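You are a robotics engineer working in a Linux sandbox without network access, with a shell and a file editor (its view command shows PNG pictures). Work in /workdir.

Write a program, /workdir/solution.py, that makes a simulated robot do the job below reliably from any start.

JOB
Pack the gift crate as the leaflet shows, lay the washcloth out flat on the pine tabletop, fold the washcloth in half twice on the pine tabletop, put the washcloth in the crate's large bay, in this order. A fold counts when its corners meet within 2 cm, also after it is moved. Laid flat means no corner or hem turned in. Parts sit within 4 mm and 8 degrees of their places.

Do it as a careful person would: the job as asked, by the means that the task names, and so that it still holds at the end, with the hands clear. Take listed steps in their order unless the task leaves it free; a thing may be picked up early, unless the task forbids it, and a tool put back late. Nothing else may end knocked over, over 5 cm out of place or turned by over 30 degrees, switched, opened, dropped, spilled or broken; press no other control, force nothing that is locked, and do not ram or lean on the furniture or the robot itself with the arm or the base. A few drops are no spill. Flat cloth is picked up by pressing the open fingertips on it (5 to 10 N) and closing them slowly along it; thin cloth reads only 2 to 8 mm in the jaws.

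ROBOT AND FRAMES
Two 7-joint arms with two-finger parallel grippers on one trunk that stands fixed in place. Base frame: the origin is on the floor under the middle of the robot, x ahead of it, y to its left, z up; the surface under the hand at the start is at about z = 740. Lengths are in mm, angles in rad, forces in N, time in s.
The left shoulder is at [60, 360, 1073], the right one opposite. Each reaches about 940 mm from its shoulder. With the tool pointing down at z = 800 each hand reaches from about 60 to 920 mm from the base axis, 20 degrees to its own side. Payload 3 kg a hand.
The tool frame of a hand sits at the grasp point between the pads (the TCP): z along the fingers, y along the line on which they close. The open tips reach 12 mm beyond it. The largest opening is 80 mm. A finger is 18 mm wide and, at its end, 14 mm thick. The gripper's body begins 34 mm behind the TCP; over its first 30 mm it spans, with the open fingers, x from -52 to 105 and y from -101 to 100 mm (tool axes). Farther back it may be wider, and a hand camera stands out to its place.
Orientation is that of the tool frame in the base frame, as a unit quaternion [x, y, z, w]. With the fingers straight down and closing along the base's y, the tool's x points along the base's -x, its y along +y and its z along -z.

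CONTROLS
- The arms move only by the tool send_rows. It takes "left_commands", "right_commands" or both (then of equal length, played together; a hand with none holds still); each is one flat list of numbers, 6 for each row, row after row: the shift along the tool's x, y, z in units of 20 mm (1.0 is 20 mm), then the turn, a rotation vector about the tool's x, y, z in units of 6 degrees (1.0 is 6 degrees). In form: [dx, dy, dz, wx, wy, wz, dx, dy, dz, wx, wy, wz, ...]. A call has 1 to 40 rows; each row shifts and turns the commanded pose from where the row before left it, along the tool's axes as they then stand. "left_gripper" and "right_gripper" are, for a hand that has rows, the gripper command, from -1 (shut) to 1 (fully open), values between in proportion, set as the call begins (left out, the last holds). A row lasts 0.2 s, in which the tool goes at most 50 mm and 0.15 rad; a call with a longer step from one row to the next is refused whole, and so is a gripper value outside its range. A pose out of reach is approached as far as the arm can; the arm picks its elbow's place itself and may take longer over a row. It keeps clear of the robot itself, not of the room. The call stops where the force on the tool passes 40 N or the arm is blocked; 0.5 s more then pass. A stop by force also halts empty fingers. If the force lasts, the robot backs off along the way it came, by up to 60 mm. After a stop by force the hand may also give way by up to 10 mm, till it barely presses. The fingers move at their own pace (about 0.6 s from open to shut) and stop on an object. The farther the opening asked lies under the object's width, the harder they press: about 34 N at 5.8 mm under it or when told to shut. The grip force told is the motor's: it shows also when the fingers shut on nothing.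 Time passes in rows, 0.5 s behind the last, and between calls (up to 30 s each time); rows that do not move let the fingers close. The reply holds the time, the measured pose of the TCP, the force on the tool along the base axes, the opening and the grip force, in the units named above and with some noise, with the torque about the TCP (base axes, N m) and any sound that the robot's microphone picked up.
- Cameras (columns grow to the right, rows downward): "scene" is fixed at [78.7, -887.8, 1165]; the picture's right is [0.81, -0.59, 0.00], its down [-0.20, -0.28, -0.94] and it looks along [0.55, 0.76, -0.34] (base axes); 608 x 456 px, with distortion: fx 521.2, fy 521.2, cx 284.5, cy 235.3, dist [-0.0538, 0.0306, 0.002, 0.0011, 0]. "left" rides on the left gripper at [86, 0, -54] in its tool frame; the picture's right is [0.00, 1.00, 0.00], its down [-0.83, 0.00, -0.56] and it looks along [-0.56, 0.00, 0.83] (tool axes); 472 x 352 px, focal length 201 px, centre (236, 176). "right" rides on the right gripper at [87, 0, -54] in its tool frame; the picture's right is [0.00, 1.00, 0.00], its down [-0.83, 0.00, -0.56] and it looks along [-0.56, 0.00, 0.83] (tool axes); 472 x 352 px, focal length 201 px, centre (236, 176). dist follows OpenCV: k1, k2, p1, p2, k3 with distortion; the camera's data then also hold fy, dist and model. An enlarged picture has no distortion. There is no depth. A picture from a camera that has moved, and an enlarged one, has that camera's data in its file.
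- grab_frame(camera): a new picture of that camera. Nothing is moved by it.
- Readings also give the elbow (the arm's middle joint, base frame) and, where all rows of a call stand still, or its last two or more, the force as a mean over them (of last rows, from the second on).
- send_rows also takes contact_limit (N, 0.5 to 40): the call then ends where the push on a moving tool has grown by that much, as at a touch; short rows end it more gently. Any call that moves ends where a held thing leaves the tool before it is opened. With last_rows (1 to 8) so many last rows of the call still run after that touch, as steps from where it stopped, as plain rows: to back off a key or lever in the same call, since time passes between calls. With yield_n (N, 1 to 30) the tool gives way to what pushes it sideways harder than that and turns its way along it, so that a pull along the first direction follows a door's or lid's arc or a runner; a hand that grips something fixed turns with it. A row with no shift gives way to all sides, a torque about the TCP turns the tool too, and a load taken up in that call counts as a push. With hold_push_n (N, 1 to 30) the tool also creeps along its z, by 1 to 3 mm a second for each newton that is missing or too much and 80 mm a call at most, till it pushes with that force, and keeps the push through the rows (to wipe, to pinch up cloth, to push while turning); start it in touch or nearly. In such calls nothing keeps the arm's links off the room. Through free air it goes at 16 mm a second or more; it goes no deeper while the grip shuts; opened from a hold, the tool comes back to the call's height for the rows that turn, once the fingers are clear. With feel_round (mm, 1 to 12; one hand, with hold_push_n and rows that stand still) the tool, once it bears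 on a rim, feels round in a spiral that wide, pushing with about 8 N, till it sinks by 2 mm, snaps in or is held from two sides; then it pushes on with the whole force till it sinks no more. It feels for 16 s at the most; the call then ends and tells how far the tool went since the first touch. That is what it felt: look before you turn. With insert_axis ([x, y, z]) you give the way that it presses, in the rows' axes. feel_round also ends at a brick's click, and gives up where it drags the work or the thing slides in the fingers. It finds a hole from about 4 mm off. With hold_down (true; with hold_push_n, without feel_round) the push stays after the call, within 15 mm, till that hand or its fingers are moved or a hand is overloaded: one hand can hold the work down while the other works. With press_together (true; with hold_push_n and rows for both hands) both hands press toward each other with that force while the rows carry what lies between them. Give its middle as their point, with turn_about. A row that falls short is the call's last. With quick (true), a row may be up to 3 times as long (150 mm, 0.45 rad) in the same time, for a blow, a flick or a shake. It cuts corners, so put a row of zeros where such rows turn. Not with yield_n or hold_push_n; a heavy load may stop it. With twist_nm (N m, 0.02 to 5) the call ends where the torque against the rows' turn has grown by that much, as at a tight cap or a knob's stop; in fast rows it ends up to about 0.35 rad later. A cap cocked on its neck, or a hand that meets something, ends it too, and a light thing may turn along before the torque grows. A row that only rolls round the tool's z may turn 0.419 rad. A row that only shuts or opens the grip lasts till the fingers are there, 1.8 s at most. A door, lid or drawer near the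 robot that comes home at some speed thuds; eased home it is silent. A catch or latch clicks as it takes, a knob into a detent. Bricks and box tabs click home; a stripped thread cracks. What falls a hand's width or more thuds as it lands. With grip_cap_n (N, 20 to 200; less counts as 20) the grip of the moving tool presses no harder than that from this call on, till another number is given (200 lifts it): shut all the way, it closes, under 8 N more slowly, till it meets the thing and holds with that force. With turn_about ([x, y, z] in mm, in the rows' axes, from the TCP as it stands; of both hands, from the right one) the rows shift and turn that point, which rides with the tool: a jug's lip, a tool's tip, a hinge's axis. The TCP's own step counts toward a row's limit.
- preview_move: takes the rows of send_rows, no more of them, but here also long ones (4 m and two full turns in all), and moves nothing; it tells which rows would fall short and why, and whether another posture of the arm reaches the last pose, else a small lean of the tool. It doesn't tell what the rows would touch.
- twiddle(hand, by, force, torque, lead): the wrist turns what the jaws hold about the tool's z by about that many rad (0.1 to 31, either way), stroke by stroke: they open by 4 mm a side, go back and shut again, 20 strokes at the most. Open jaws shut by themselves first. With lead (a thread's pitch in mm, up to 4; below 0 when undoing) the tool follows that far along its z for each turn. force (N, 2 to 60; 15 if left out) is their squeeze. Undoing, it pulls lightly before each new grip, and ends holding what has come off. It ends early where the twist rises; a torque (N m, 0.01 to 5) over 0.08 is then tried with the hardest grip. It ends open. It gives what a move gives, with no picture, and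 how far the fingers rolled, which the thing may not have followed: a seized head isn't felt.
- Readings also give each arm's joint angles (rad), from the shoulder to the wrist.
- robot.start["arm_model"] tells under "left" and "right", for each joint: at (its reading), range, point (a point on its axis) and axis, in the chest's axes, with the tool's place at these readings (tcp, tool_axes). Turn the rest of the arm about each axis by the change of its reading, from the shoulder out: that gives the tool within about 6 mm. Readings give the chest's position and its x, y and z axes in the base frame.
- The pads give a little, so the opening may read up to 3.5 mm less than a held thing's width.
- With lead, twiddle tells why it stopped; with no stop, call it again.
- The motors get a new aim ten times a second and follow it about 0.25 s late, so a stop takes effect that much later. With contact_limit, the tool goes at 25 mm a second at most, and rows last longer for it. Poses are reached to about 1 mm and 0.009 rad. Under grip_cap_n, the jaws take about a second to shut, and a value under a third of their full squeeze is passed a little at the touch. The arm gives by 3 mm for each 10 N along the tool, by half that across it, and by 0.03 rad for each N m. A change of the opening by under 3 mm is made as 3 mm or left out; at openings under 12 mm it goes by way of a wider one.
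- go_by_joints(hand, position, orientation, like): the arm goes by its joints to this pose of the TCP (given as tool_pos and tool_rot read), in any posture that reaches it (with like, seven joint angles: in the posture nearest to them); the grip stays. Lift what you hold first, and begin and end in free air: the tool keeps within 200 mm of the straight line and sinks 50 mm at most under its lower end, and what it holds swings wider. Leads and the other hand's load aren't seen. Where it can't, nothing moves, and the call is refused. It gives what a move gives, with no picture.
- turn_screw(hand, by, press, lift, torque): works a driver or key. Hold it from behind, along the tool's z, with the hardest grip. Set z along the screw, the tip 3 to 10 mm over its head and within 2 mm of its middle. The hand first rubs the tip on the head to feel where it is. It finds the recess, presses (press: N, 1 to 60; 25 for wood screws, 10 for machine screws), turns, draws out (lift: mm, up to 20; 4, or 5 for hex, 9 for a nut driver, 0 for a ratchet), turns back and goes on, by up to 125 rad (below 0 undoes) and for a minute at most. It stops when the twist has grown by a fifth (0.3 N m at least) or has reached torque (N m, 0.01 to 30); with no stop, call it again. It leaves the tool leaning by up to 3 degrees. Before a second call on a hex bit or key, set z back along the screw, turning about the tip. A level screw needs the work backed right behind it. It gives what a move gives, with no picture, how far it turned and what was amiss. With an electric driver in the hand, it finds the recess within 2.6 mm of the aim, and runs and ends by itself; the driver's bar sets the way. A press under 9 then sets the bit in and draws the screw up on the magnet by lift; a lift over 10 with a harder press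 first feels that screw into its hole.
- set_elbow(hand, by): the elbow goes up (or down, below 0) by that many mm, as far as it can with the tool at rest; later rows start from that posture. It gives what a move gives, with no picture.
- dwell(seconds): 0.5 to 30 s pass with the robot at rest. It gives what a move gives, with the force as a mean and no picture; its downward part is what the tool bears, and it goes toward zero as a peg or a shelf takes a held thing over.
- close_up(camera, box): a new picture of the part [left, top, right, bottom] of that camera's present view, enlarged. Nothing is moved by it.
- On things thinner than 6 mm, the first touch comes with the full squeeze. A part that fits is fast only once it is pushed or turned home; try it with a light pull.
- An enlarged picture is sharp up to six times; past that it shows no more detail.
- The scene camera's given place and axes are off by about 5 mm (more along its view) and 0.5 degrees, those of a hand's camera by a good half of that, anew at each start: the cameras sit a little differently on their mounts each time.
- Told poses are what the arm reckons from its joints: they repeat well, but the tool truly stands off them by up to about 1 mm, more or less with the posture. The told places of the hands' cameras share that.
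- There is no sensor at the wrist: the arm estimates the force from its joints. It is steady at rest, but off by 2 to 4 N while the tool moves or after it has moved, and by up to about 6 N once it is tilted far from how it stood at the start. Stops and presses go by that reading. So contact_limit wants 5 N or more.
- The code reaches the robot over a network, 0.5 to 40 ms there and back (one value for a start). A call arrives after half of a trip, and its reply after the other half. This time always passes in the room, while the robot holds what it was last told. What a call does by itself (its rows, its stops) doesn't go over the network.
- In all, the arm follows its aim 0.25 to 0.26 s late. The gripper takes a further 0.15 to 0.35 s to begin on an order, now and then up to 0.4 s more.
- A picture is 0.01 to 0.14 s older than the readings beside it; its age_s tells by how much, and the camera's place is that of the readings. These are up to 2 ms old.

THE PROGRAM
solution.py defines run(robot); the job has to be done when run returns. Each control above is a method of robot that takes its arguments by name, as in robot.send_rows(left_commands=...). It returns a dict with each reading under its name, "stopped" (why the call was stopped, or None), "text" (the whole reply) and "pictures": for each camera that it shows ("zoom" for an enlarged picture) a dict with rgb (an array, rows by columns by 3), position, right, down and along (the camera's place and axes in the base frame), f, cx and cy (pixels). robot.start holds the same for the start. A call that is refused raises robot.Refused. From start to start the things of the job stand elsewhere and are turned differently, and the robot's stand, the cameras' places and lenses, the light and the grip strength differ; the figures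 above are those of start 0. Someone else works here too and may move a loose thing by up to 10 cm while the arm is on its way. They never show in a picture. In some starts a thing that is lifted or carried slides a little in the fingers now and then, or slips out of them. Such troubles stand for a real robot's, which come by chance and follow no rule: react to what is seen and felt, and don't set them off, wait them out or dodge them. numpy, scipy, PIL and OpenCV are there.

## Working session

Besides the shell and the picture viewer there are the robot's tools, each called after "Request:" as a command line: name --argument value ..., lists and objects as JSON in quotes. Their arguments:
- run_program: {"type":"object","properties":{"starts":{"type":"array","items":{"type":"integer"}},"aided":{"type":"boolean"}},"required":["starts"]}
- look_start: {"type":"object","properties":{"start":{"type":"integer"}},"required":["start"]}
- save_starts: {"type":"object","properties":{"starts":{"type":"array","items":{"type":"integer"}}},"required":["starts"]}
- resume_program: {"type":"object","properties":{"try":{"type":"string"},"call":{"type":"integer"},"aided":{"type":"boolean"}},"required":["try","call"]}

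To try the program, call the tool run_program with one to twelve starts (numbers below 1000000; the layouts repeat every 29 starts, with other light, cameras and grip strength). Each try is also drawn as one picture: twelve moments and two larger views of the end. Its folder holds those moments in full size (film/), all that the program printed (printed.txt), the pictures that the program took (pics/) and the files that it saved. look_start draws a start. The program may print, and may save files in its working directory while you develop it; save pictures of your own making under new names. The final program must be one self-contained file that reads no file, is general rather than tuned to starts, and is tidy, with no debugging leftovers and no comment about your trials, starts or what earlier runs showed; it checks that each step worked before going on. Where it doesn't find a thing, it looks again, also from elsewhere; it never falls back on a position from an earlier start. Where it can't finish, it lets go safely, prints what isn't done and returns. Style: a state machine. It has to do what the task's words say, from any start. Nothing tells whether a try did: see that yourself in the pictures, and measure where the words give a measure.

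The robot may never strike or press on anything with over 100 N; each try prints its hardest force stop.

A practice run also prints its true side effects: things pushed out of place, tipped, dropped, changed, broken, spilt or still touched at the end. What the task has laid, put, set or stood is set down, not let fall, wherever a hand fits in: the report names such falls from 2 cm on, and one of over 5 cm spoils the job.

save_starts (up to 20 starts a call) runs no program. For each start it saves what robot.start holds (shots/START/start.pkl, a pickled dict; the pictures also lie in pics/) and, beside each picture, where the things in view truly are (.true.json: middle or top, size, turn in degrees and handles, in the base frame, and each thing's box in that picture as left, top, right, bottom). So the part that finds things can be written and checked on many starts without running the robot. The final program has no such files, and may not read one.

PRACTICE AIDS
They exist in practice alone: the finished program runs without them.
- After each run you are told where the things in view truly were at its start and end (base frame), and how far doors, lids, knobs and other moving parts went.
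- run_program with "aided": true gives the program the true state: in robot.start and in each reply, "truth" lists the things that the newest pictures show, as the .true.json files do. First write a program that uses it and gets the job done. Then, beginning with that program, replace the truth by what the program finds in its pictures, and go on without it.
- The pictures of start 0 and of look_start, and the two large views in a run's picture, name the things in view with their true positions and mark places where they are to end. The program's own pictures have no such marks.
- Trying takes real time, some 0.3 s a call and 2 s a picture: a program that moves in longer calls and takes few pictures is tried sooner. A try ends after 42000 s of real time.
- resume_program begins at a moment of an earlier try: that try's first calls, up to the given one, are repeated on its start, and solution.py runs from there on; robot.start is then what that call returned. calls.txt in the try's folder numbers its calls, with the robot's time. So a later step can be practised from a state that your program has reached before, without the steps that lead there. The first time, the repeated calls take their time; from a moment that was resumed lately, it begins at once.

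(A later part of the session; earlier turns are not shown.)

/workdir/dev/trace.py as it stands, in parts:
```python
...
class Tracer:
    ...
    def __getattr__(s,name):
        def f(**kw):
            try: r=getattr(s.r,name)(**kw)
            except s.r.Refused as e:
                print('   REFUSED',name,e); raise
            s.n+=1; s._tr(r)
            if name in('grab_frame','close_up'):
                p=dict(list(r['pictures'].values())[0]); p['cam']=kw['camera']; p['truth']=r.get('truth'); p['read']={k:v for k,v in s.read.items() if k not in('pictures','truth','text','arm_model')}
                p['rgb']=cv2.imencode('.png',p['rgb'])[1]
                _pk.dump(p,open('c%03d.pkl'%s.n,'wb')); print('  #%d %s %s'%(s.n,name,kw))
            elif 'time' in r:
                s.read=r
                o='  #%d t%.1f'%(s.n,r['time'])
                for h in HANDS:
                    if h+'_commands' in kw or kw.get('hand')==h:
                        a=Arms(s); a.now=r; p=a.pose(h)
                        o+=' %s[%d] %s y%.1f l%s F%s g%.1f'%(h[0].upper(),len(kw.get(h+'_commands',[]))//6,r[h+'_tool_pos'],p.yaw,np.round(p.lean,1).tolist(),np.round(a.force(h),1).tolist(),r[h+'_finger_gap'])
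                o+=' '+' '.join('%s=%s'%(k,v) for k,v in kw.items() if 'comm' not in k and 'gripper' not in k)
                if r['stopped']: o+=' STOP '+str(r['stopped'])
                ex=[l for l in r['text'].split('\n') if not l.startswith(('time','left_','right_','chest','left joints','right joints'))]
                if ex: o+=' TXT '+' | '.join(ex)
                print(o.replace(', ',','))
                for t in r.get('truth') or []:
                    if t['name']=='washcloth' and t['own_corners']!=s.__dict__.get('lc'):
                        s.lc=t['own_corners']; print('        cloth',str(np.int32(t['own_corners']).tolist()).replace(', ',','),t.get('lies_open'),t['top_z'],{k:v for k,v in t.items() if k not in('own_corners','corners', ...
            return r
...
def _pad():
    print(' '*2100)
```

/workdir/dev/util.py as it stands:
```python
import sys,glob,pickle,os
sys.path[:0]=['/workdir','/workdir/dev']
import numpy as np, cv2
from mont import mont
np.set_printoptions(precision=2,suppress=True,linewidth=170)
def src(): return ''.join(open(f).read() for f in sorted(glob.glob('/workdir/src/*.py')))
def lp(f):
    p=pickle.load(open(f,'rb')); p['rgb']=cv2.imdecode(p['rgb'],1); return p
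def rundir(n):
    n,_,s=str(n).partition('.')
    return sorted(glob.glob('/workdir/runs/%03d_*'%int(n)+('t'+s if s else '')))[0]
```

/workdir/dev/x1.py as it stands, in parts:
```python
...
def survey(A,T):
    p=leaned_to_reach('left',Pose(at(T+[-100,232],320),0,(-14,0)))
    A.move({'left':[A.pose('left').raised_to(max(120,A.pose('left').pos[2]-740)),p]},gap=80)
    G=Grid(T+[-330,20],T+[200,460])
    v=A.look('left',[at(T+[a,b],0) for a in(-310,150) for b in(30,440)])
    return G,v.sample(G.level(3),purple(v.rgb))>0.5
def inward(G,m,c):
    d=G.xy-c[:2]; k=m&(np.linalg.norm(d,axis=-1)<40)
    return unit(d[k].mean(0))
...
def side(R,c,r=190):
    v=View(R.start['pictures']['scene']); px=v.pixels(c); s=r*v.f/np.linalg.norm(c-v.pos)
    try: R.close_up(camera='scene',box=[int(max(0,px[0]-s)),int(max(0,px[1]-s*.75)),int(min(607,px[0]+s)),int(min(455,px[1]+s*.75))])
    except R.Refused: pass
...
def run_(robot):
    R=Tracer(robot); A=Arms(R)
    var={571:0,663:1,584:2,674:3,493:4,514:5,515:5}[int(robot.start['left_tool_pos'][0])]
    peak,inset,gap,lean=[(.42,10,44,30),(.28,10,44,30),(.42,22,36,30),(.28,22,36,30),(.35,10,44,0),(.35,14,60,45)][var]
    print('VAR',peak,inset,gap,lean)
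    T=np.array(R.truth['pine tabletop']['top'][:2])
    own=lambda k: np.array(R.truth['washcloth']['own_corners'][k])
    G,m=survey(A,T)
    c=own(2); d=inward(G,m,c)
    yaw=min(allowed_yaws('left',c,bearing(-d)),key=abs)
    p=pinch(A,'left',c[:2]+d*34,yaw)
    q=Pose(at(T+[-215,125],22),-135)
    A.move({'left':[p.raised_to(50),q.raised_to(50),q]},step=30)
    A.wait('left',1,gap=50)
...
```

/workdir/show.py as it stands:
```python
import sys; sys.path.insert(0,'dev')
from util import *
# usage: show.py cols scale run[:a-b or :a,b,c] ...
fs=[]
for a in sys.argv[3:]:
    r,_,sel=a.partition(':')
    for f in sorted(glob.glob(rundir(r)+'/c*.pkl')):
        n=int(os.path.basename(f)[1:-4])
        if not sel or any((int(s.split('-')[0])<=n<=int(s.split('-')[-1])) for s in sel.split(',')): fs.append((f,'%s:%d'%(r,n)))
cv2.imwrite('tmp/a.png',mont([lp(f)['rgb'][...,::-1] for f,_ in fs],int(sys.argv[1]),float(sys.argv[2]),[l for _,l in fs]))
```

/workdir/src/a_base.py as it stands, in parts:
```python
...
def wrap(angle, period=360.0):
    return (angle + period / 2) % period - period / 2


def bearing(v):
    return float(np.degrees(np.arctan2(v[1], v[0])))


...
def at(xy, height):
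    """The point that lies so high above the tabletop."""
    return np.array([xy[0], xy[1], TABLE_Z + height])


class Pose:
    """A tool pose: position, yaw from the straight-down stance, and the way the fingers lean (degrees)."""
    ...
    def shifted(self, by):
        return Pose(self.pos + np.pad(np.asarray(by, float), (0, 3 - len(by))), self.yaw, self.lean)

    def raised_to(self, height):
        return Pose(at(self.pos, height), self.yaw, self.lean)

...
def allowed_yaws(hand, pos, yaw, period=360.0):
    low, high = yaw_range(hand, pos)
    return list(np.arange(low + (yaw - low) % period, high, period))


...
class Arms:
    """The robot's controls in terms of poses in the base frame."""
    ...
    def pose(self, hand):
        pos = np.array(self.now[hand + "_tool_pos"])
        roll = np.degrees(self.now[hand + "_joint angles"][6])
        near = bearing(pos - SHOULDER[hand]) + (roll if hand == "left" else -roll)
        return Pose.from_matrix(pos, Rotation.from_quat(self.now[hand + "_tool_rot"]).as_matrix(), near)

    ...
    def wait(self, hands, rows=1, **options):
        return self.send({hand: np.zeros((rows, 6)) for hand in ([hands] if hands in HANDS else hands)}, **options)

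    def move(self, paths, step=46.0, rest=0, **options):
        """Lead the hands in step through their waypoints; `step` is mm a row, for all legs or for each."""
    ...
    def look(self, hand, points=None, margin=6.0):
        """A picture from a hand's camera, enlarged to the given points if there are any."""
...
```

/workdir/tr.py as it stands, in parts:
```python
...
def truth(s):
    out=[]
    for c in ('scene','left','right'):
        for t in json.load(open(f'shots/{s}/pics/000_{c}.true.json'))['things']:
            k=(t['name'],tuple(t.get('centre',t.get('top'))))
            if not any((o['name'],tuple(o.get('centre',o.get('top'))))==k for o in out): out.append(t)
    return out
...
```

View /workdir/tmp/a.png

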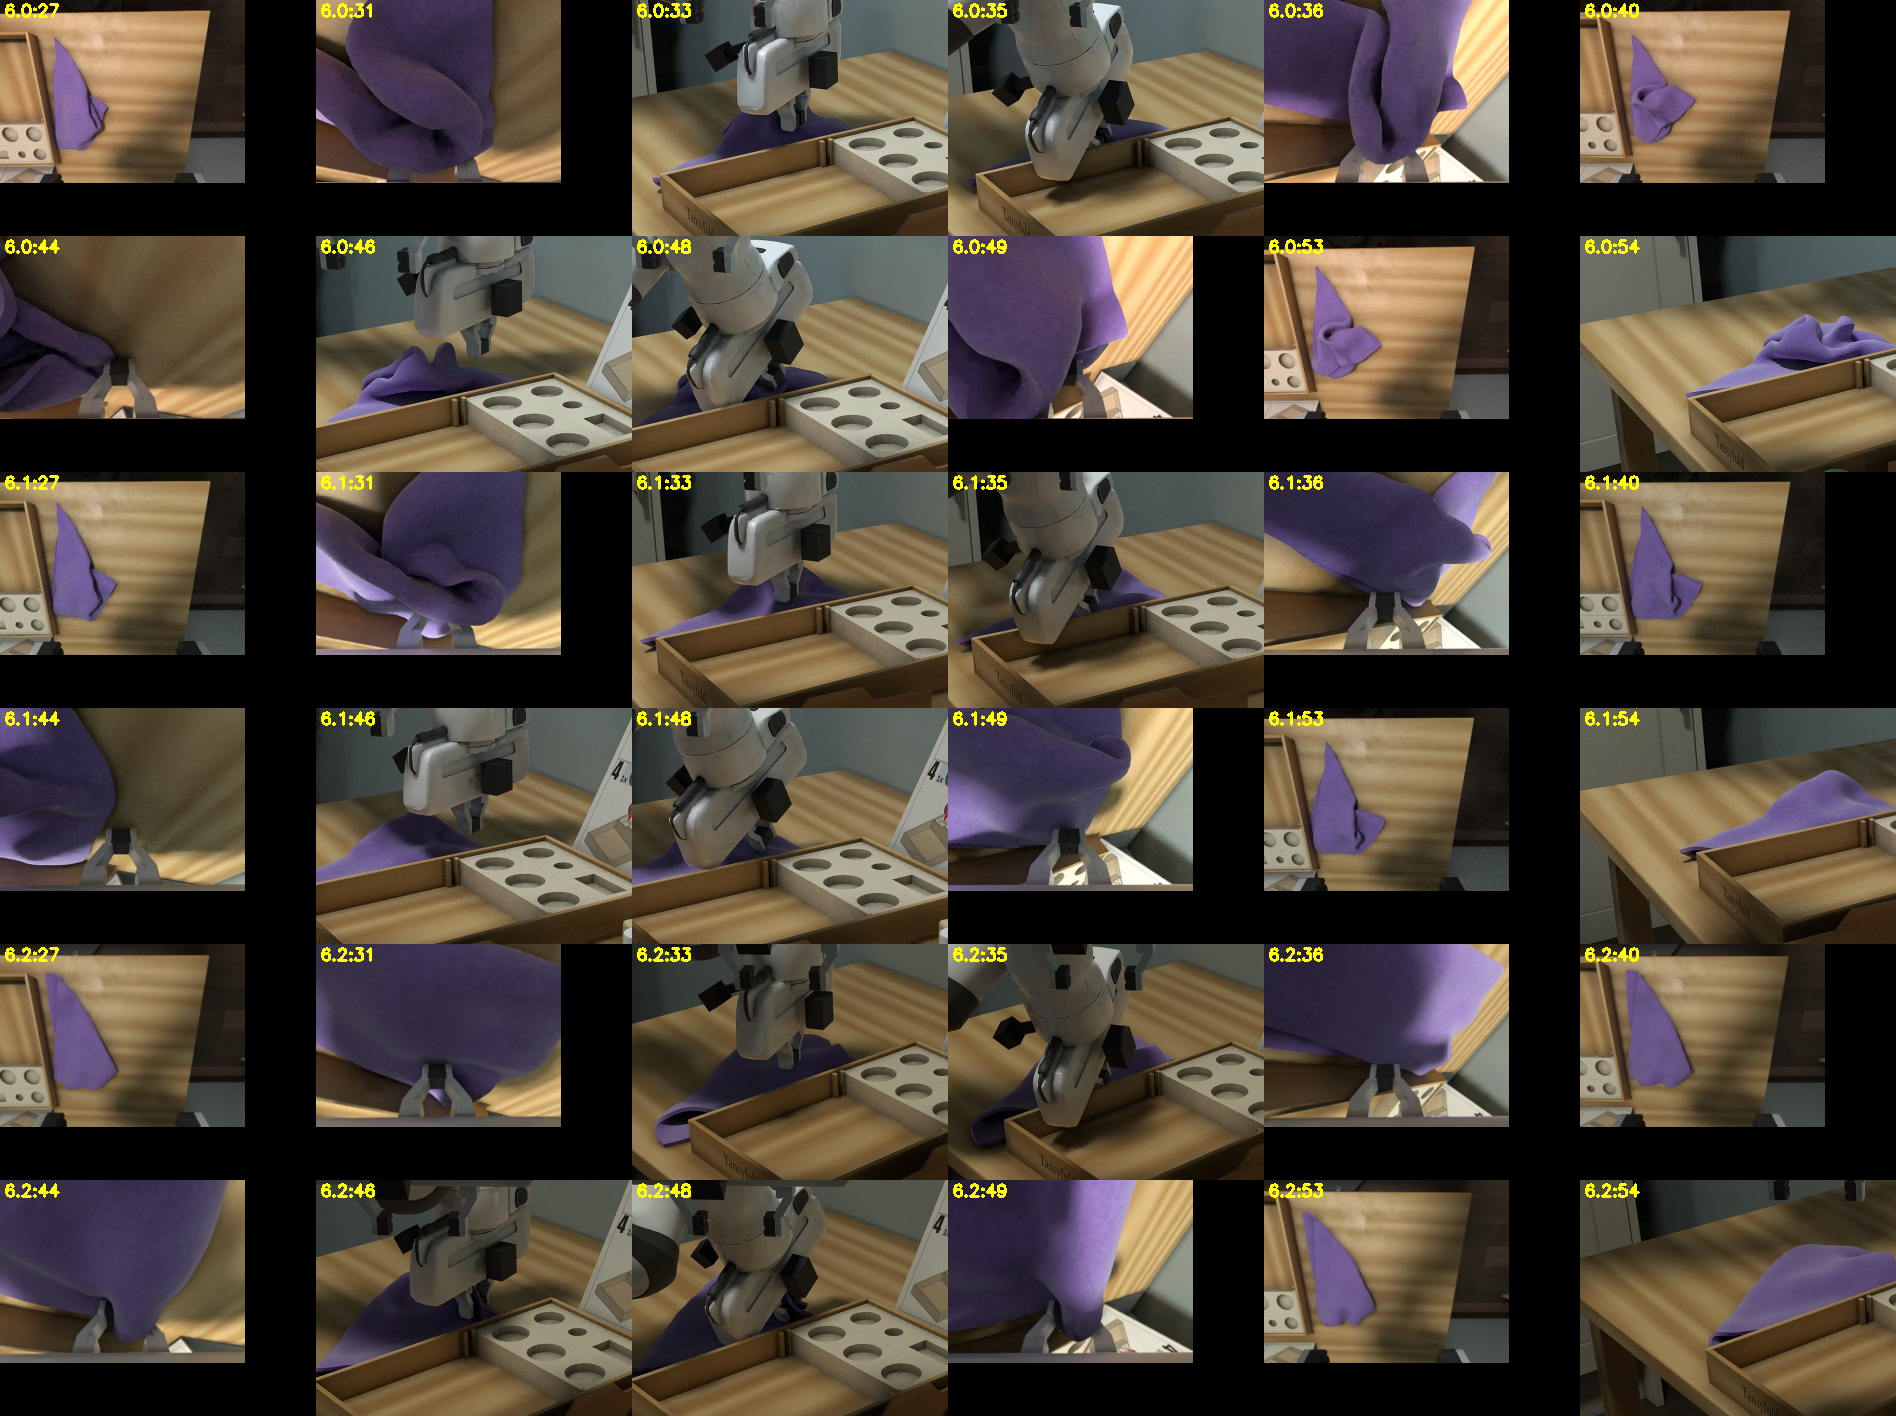

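```bash
cd /workdir; for d in runs/006*; do echo $d; grep -E '#(4|5|12|13|15|16) ' $d/printed.txt | cut -c1-95; done; python3 show.py 6 0.6 6.{0,1,2,3,5,6}:10,17,18
```

```text
runs/006_start0
  #4 t6.4 L[4] [689.7,134.8,755.2] y-91.9 l[-0.2,0.2] F[-0.3,0.7,4.0] g44.2 hold_push_n=7
  #5 t11.9 L[1] [690.1,134.3,755.5] y-92.1 l[0.2,-0.0] F[-0.7,-2.1,6.9] g6.5 hold_push_n=7 grip
  #12 t27.0 R[4] [437.6,113.5,756.4] y34.2 l[0.0,0.3] F[-1.9,0.1,4.6] g43.9 hold_push_n=7
  #13 t32.5 R[1] [437.3,114.4,756.5] y34.2 l[-0.2,0.2] F[-1.2,0.2,6.6] g6.2 hold_push_n=7 grip_
  #15 t36.1 L[4] [639.9,205.9,755.2] y-15.1 l[-0.1,-0.2] F[-2.5,0.7,5.7] g43.9 hold_push_n=7
  #16 t41.6 L[1] [640.2,205.2,755.4] y-15.1 l[-0.0,-0.1] F[-3.4,-0.2,6.9] g5.7 hold_push_n=7 gr
runs/006_start1
  #4 t7.0 L[4] [599.2,35.2,756.1] y-106.4 l[-0.1,0.2] F[-2.6,1.1,4.0] g44.0 hold_push_n=7
  #5 t12.6 L[1] [599.9,34.1,755.9] y-106.6 l[0.2,0.5] F[-1.5,1.9,7.1] g7.2 hold_push_n=7 grip_c
  #12 t27.9 R[4] [382.4,61.1,756.4] y31.2 l[-0.1,-0.0] F[-1.9,0.4,3.8] g44.0 hold_push_n=7
  #13 t33.4 R[1] [382.8,61.6,756.1] y31.3 l[-0.1,0.2] F[-1.6,1.3,6.7] g7.1 hold_push_n=7 grip_c
  #15 t37.0 L[4] [600.1,127.4,756.1] y-19.6 l[0.2,0.3] F[-0.5,0.3,3.9] g43.6 hold_push_n=7
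  #16 t39.4 L[1] [600.5,127.1,756.3] y-19.3 l[0.6,0.1] F[-0.6,0.7,6.7] g0.0 hold_push_n=7 grip_
runs/006_start2
  #4 t6.0 L[4] [713.4,178.9,757.0] y-74.7 l[0.1,0.1] F[-2.1,2.5,3.5] g44.1 hold_push_n=7
  #5 t11.5 L[1] [713.8,179.1,756.8] y-74.7 l[0.1,-0.1] F[-1.4,1.4,6.8] g7.0 hold_push_n=7 grip_
  #12 t26.4 R[4] [550.3,142.6,757.9] y21.6 l[0.3,0.4] F[-0.4,-1.6,4.8] g43.8 hold_push_n=7
  #13 t27.9 R[1] [549.9,143.2,757.9] y21.9 l[0.2,0.2] F[-0.7,2.9,6.2] g3.5 hold_push_n=7 grip_c
  #15 t31.3 L[4] [706.4,297.8,756.4] y8.5 l[0.1,0.1] F[-2.4,1.1,4.5] g43.8 hold_push_n=7
  #16 t36.9 L[1] [706.7,297.1,756.4] y8.8 l[0.3,0.0] F[-2.8,0.7,6.8] g7.0 hold_push_n=7 grip_ca
runs/006_start3
  #4 t6.7 L[4] [619.1,156.2,756.3] y-87.2 l[-0.2,0.1] F[-1.6,0.6,4.9] g44.1 hold_push_n=7
  #5 t12.2 L[1] [619.1,156.0,756.4] y-87.1 l[0.2,0.0] F[-1.2,1.3,7.1] g6.9 hold_push_n=7 grip_c
  #12 t27.4 R[4] [434.6,111.1,756.4] y44.5 l[0.0,0.0] F[-0.1,-0.6,3.5] g44.1 hold_push_n=7
  #13 t29.1 R[1] [435.0,111.6,755.9] y44.6 l[-0.1,0.5] F[-1.0,-0.9,7.2] g5.0 hold_push_n=7 grip
  #15 t32.5 L[4] [589.9,276.7,756.2] y2.5 l[-0.2,0.2] F[-0.5,0.8,4.5] g44.1 hold_push_n=7
  #16 t38.1 L[1] [589.8,276.0,756.2] y2.5 l[0.2,0.1] F[-0.5,-1.3,7.0] g6.1 hold_push_n=7 grip_c
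runs/006_start5
  #4 t6.8 L[4] [644.0,241.0,755.9] y-98.9 l[-0.1,-0.2] F[-2.2,-1.4,5.2] g44.2 hold_push_n=7
  #5 t12.3 L[1] [644.5,241.1,756.0] y-99.3 l[-0.0,-0.3] F[-1.6,-1.3,7.8] g6.1 hold_push_n=7 gri
  #12 t26.7 R[4] [490.9,212.2,755.8] y44.0 l[0.1,0.0] F[0.3,-1.1,4.9] g44.2 hold_push_n=7
  #13 t32.3 R[1] [491.0,212.9,755.8] y44.0 l[0.1,0.0] F[0.6,0.5,7.0] g6.4 hold_push_n=7 grip_ca
  #15 t35.7 L[4] [646.7,365.1,756.4] y6.1 l[0.0,0.0] F[-1.6,1.2,5.6] g43.8 hold_push_n=7
  #16 t41.2 L[1] [647.1,365.1,756.8] y6.1 l[0.0,0.0] F[-1.1,-1.2,5.9] g0.0 hold_push_n=7 grip_c
runs/006_start6
  #4 t6.3 L[4] [677.4,122.4,756.2] y-81.8 l[0.2,0.2] F[0.5,2.0,4.3] g44.1 hold_push_n=7
  #5 t8.2 L[1] [677.9,122.7,756.2] y-81.9 l[0.4,0.1] F[0.6,0.5,6.9] g4.3 hold_push_n=7 grip_cap
  #12 t22.5 R[4] [501.8,90.7,757.3] y12.4 l[0.3,0.3] F[-3.4,-2.0,4.6] g43.8 hold_push_n=7
  #13 t24.1 R[1] [501.6,92.2,757.4] y12.5 l[0.3,0.5] F[-5.1,1.4,6.0] g3.5 hold_push_n=7 grip_ca
  #15 t27.5 L[4] [649.5,249.0,756.3] y8.8 l[-0.1,-0.2] F[0.4,0.7,3.8] g44.1 hold_push_n=7
  #16 t33.0 L[1] [650.1,248.4,756.0] y8.7 l[-0.2,-0.4] F[-0.8,-1.0,6.9] g5.8 hold_push_n=7 grip
```

View /workdir/tmp/a.png

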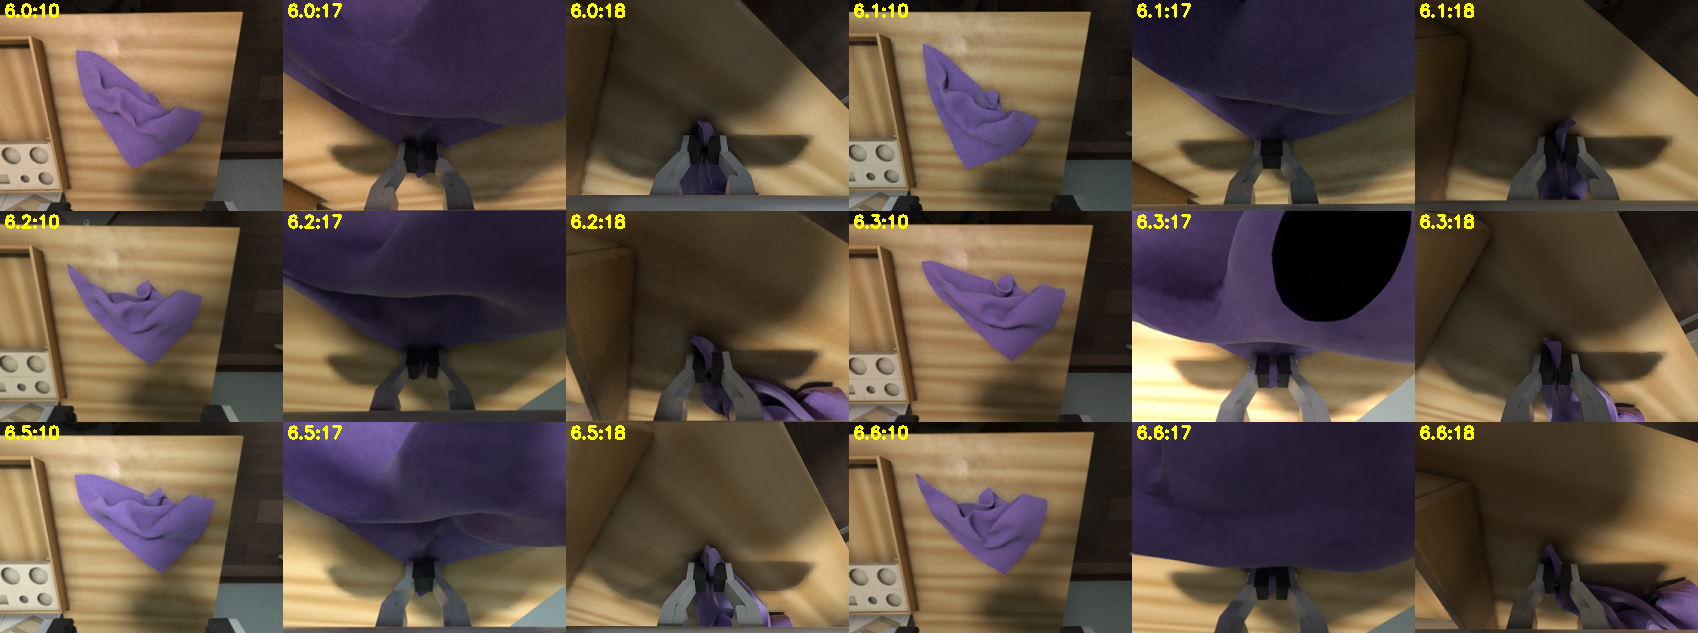

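```bash
cd /workdir; cat >> dev/trace.py <<'E'
def _start_no():
    import os,re
    m=re.search(r'start(\d+)',os.getcwd())
    return int(m.group(1))
E
sed -n '1,/^def fold/p' dev/x1.py | head -n -1 > dev/xlib.py
cat > dev/x2.py <<'E'
STARTS=[0,1,3,12,18,19,27,29,30,32,41,47]
#      rel  gap inset push cap staged
VARS=[(0,44,34,7,200,0),(0,60,42,7,200,0),(180,60,42,7,200,0),(0,76,45,7,200,0),(0,60,42,10,40,0),(0,60,28,5,200,0),
      (0,76,32,3,200,0),(90,50,20,7,200,0),(90,64,24,7,200,1),(90,44,34,7,200,0),(0,60,42,7,200,1),(45,56,34,7,200,0)]
def run(robot):
    try: run_(robot)
    finally: _pad()
def run_(robot):
    R=Tracer(robot); A=Arms(R)
    rel,gap,inset,push,cap,staged=V=VARS[STARTS.index(_start_no())]
    print('VAR',V)
    T=np.array(R.truth['pine tabletop']['top'][:2])
    own=lambda k: np.array(R.truth['washcloth']['own_corners'][k])
    for k in (3,2,3):
        G,m=survey(A,T)
        c=own(k); d=inward(G,m,c); h='left'
        ys=allowed_yaws(h,c,bearing(d)+rel,180 if rel in(45,90) or k==2 else 360) or allowed_yaws(h,c,bearing(d)+rel,180)
        yaw=min(ys,key=lambda y:abs(y+60))
        p=Pose(at(c[:2]+d*inset,20),yaw)
        A.move({h:[p.raised_to(110),p.raised_to(45),p]},step=[46,46,25],gap=gap)
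        A.wait(h,5,hold_push_n=push); t=A.now['time']
        if staged:
            A.wait(h,1,hold_push_n=push,gap=16,grip_cap_n=cap)
            A.move({h:A.pose(h).shifted([0,0,2.5])},gap=0,rest=2)
        else: A.wait(h,1,hold_push_n=push,gap=0,grip_cap_n=cap)
        g0=A.gap(h); t=A.now['time']-t
        A.look(h)
        s=A.move({h:p.raised_to(200)},step=30)
        print('RES corner',k,'yaw',round(wrap(yaw-bearing(d))),'t %.1f'%t,'gap',g0,A.gap(h),'corner rel',np.round((own(k)-A.pose(h).pos)@A.pose(h).rot),s and 'LOST')
        side(R,A.pose(h).pos,90)
        A.move({h:[p.shifted(np.r_[-d*10,5])]},step=35)
        A.wait(h,1,gap=50)
E
cat src/a_base.py dev/trace.py dev/xlib.py dev/x2.py > solution.py
```

```text
(no output)
```

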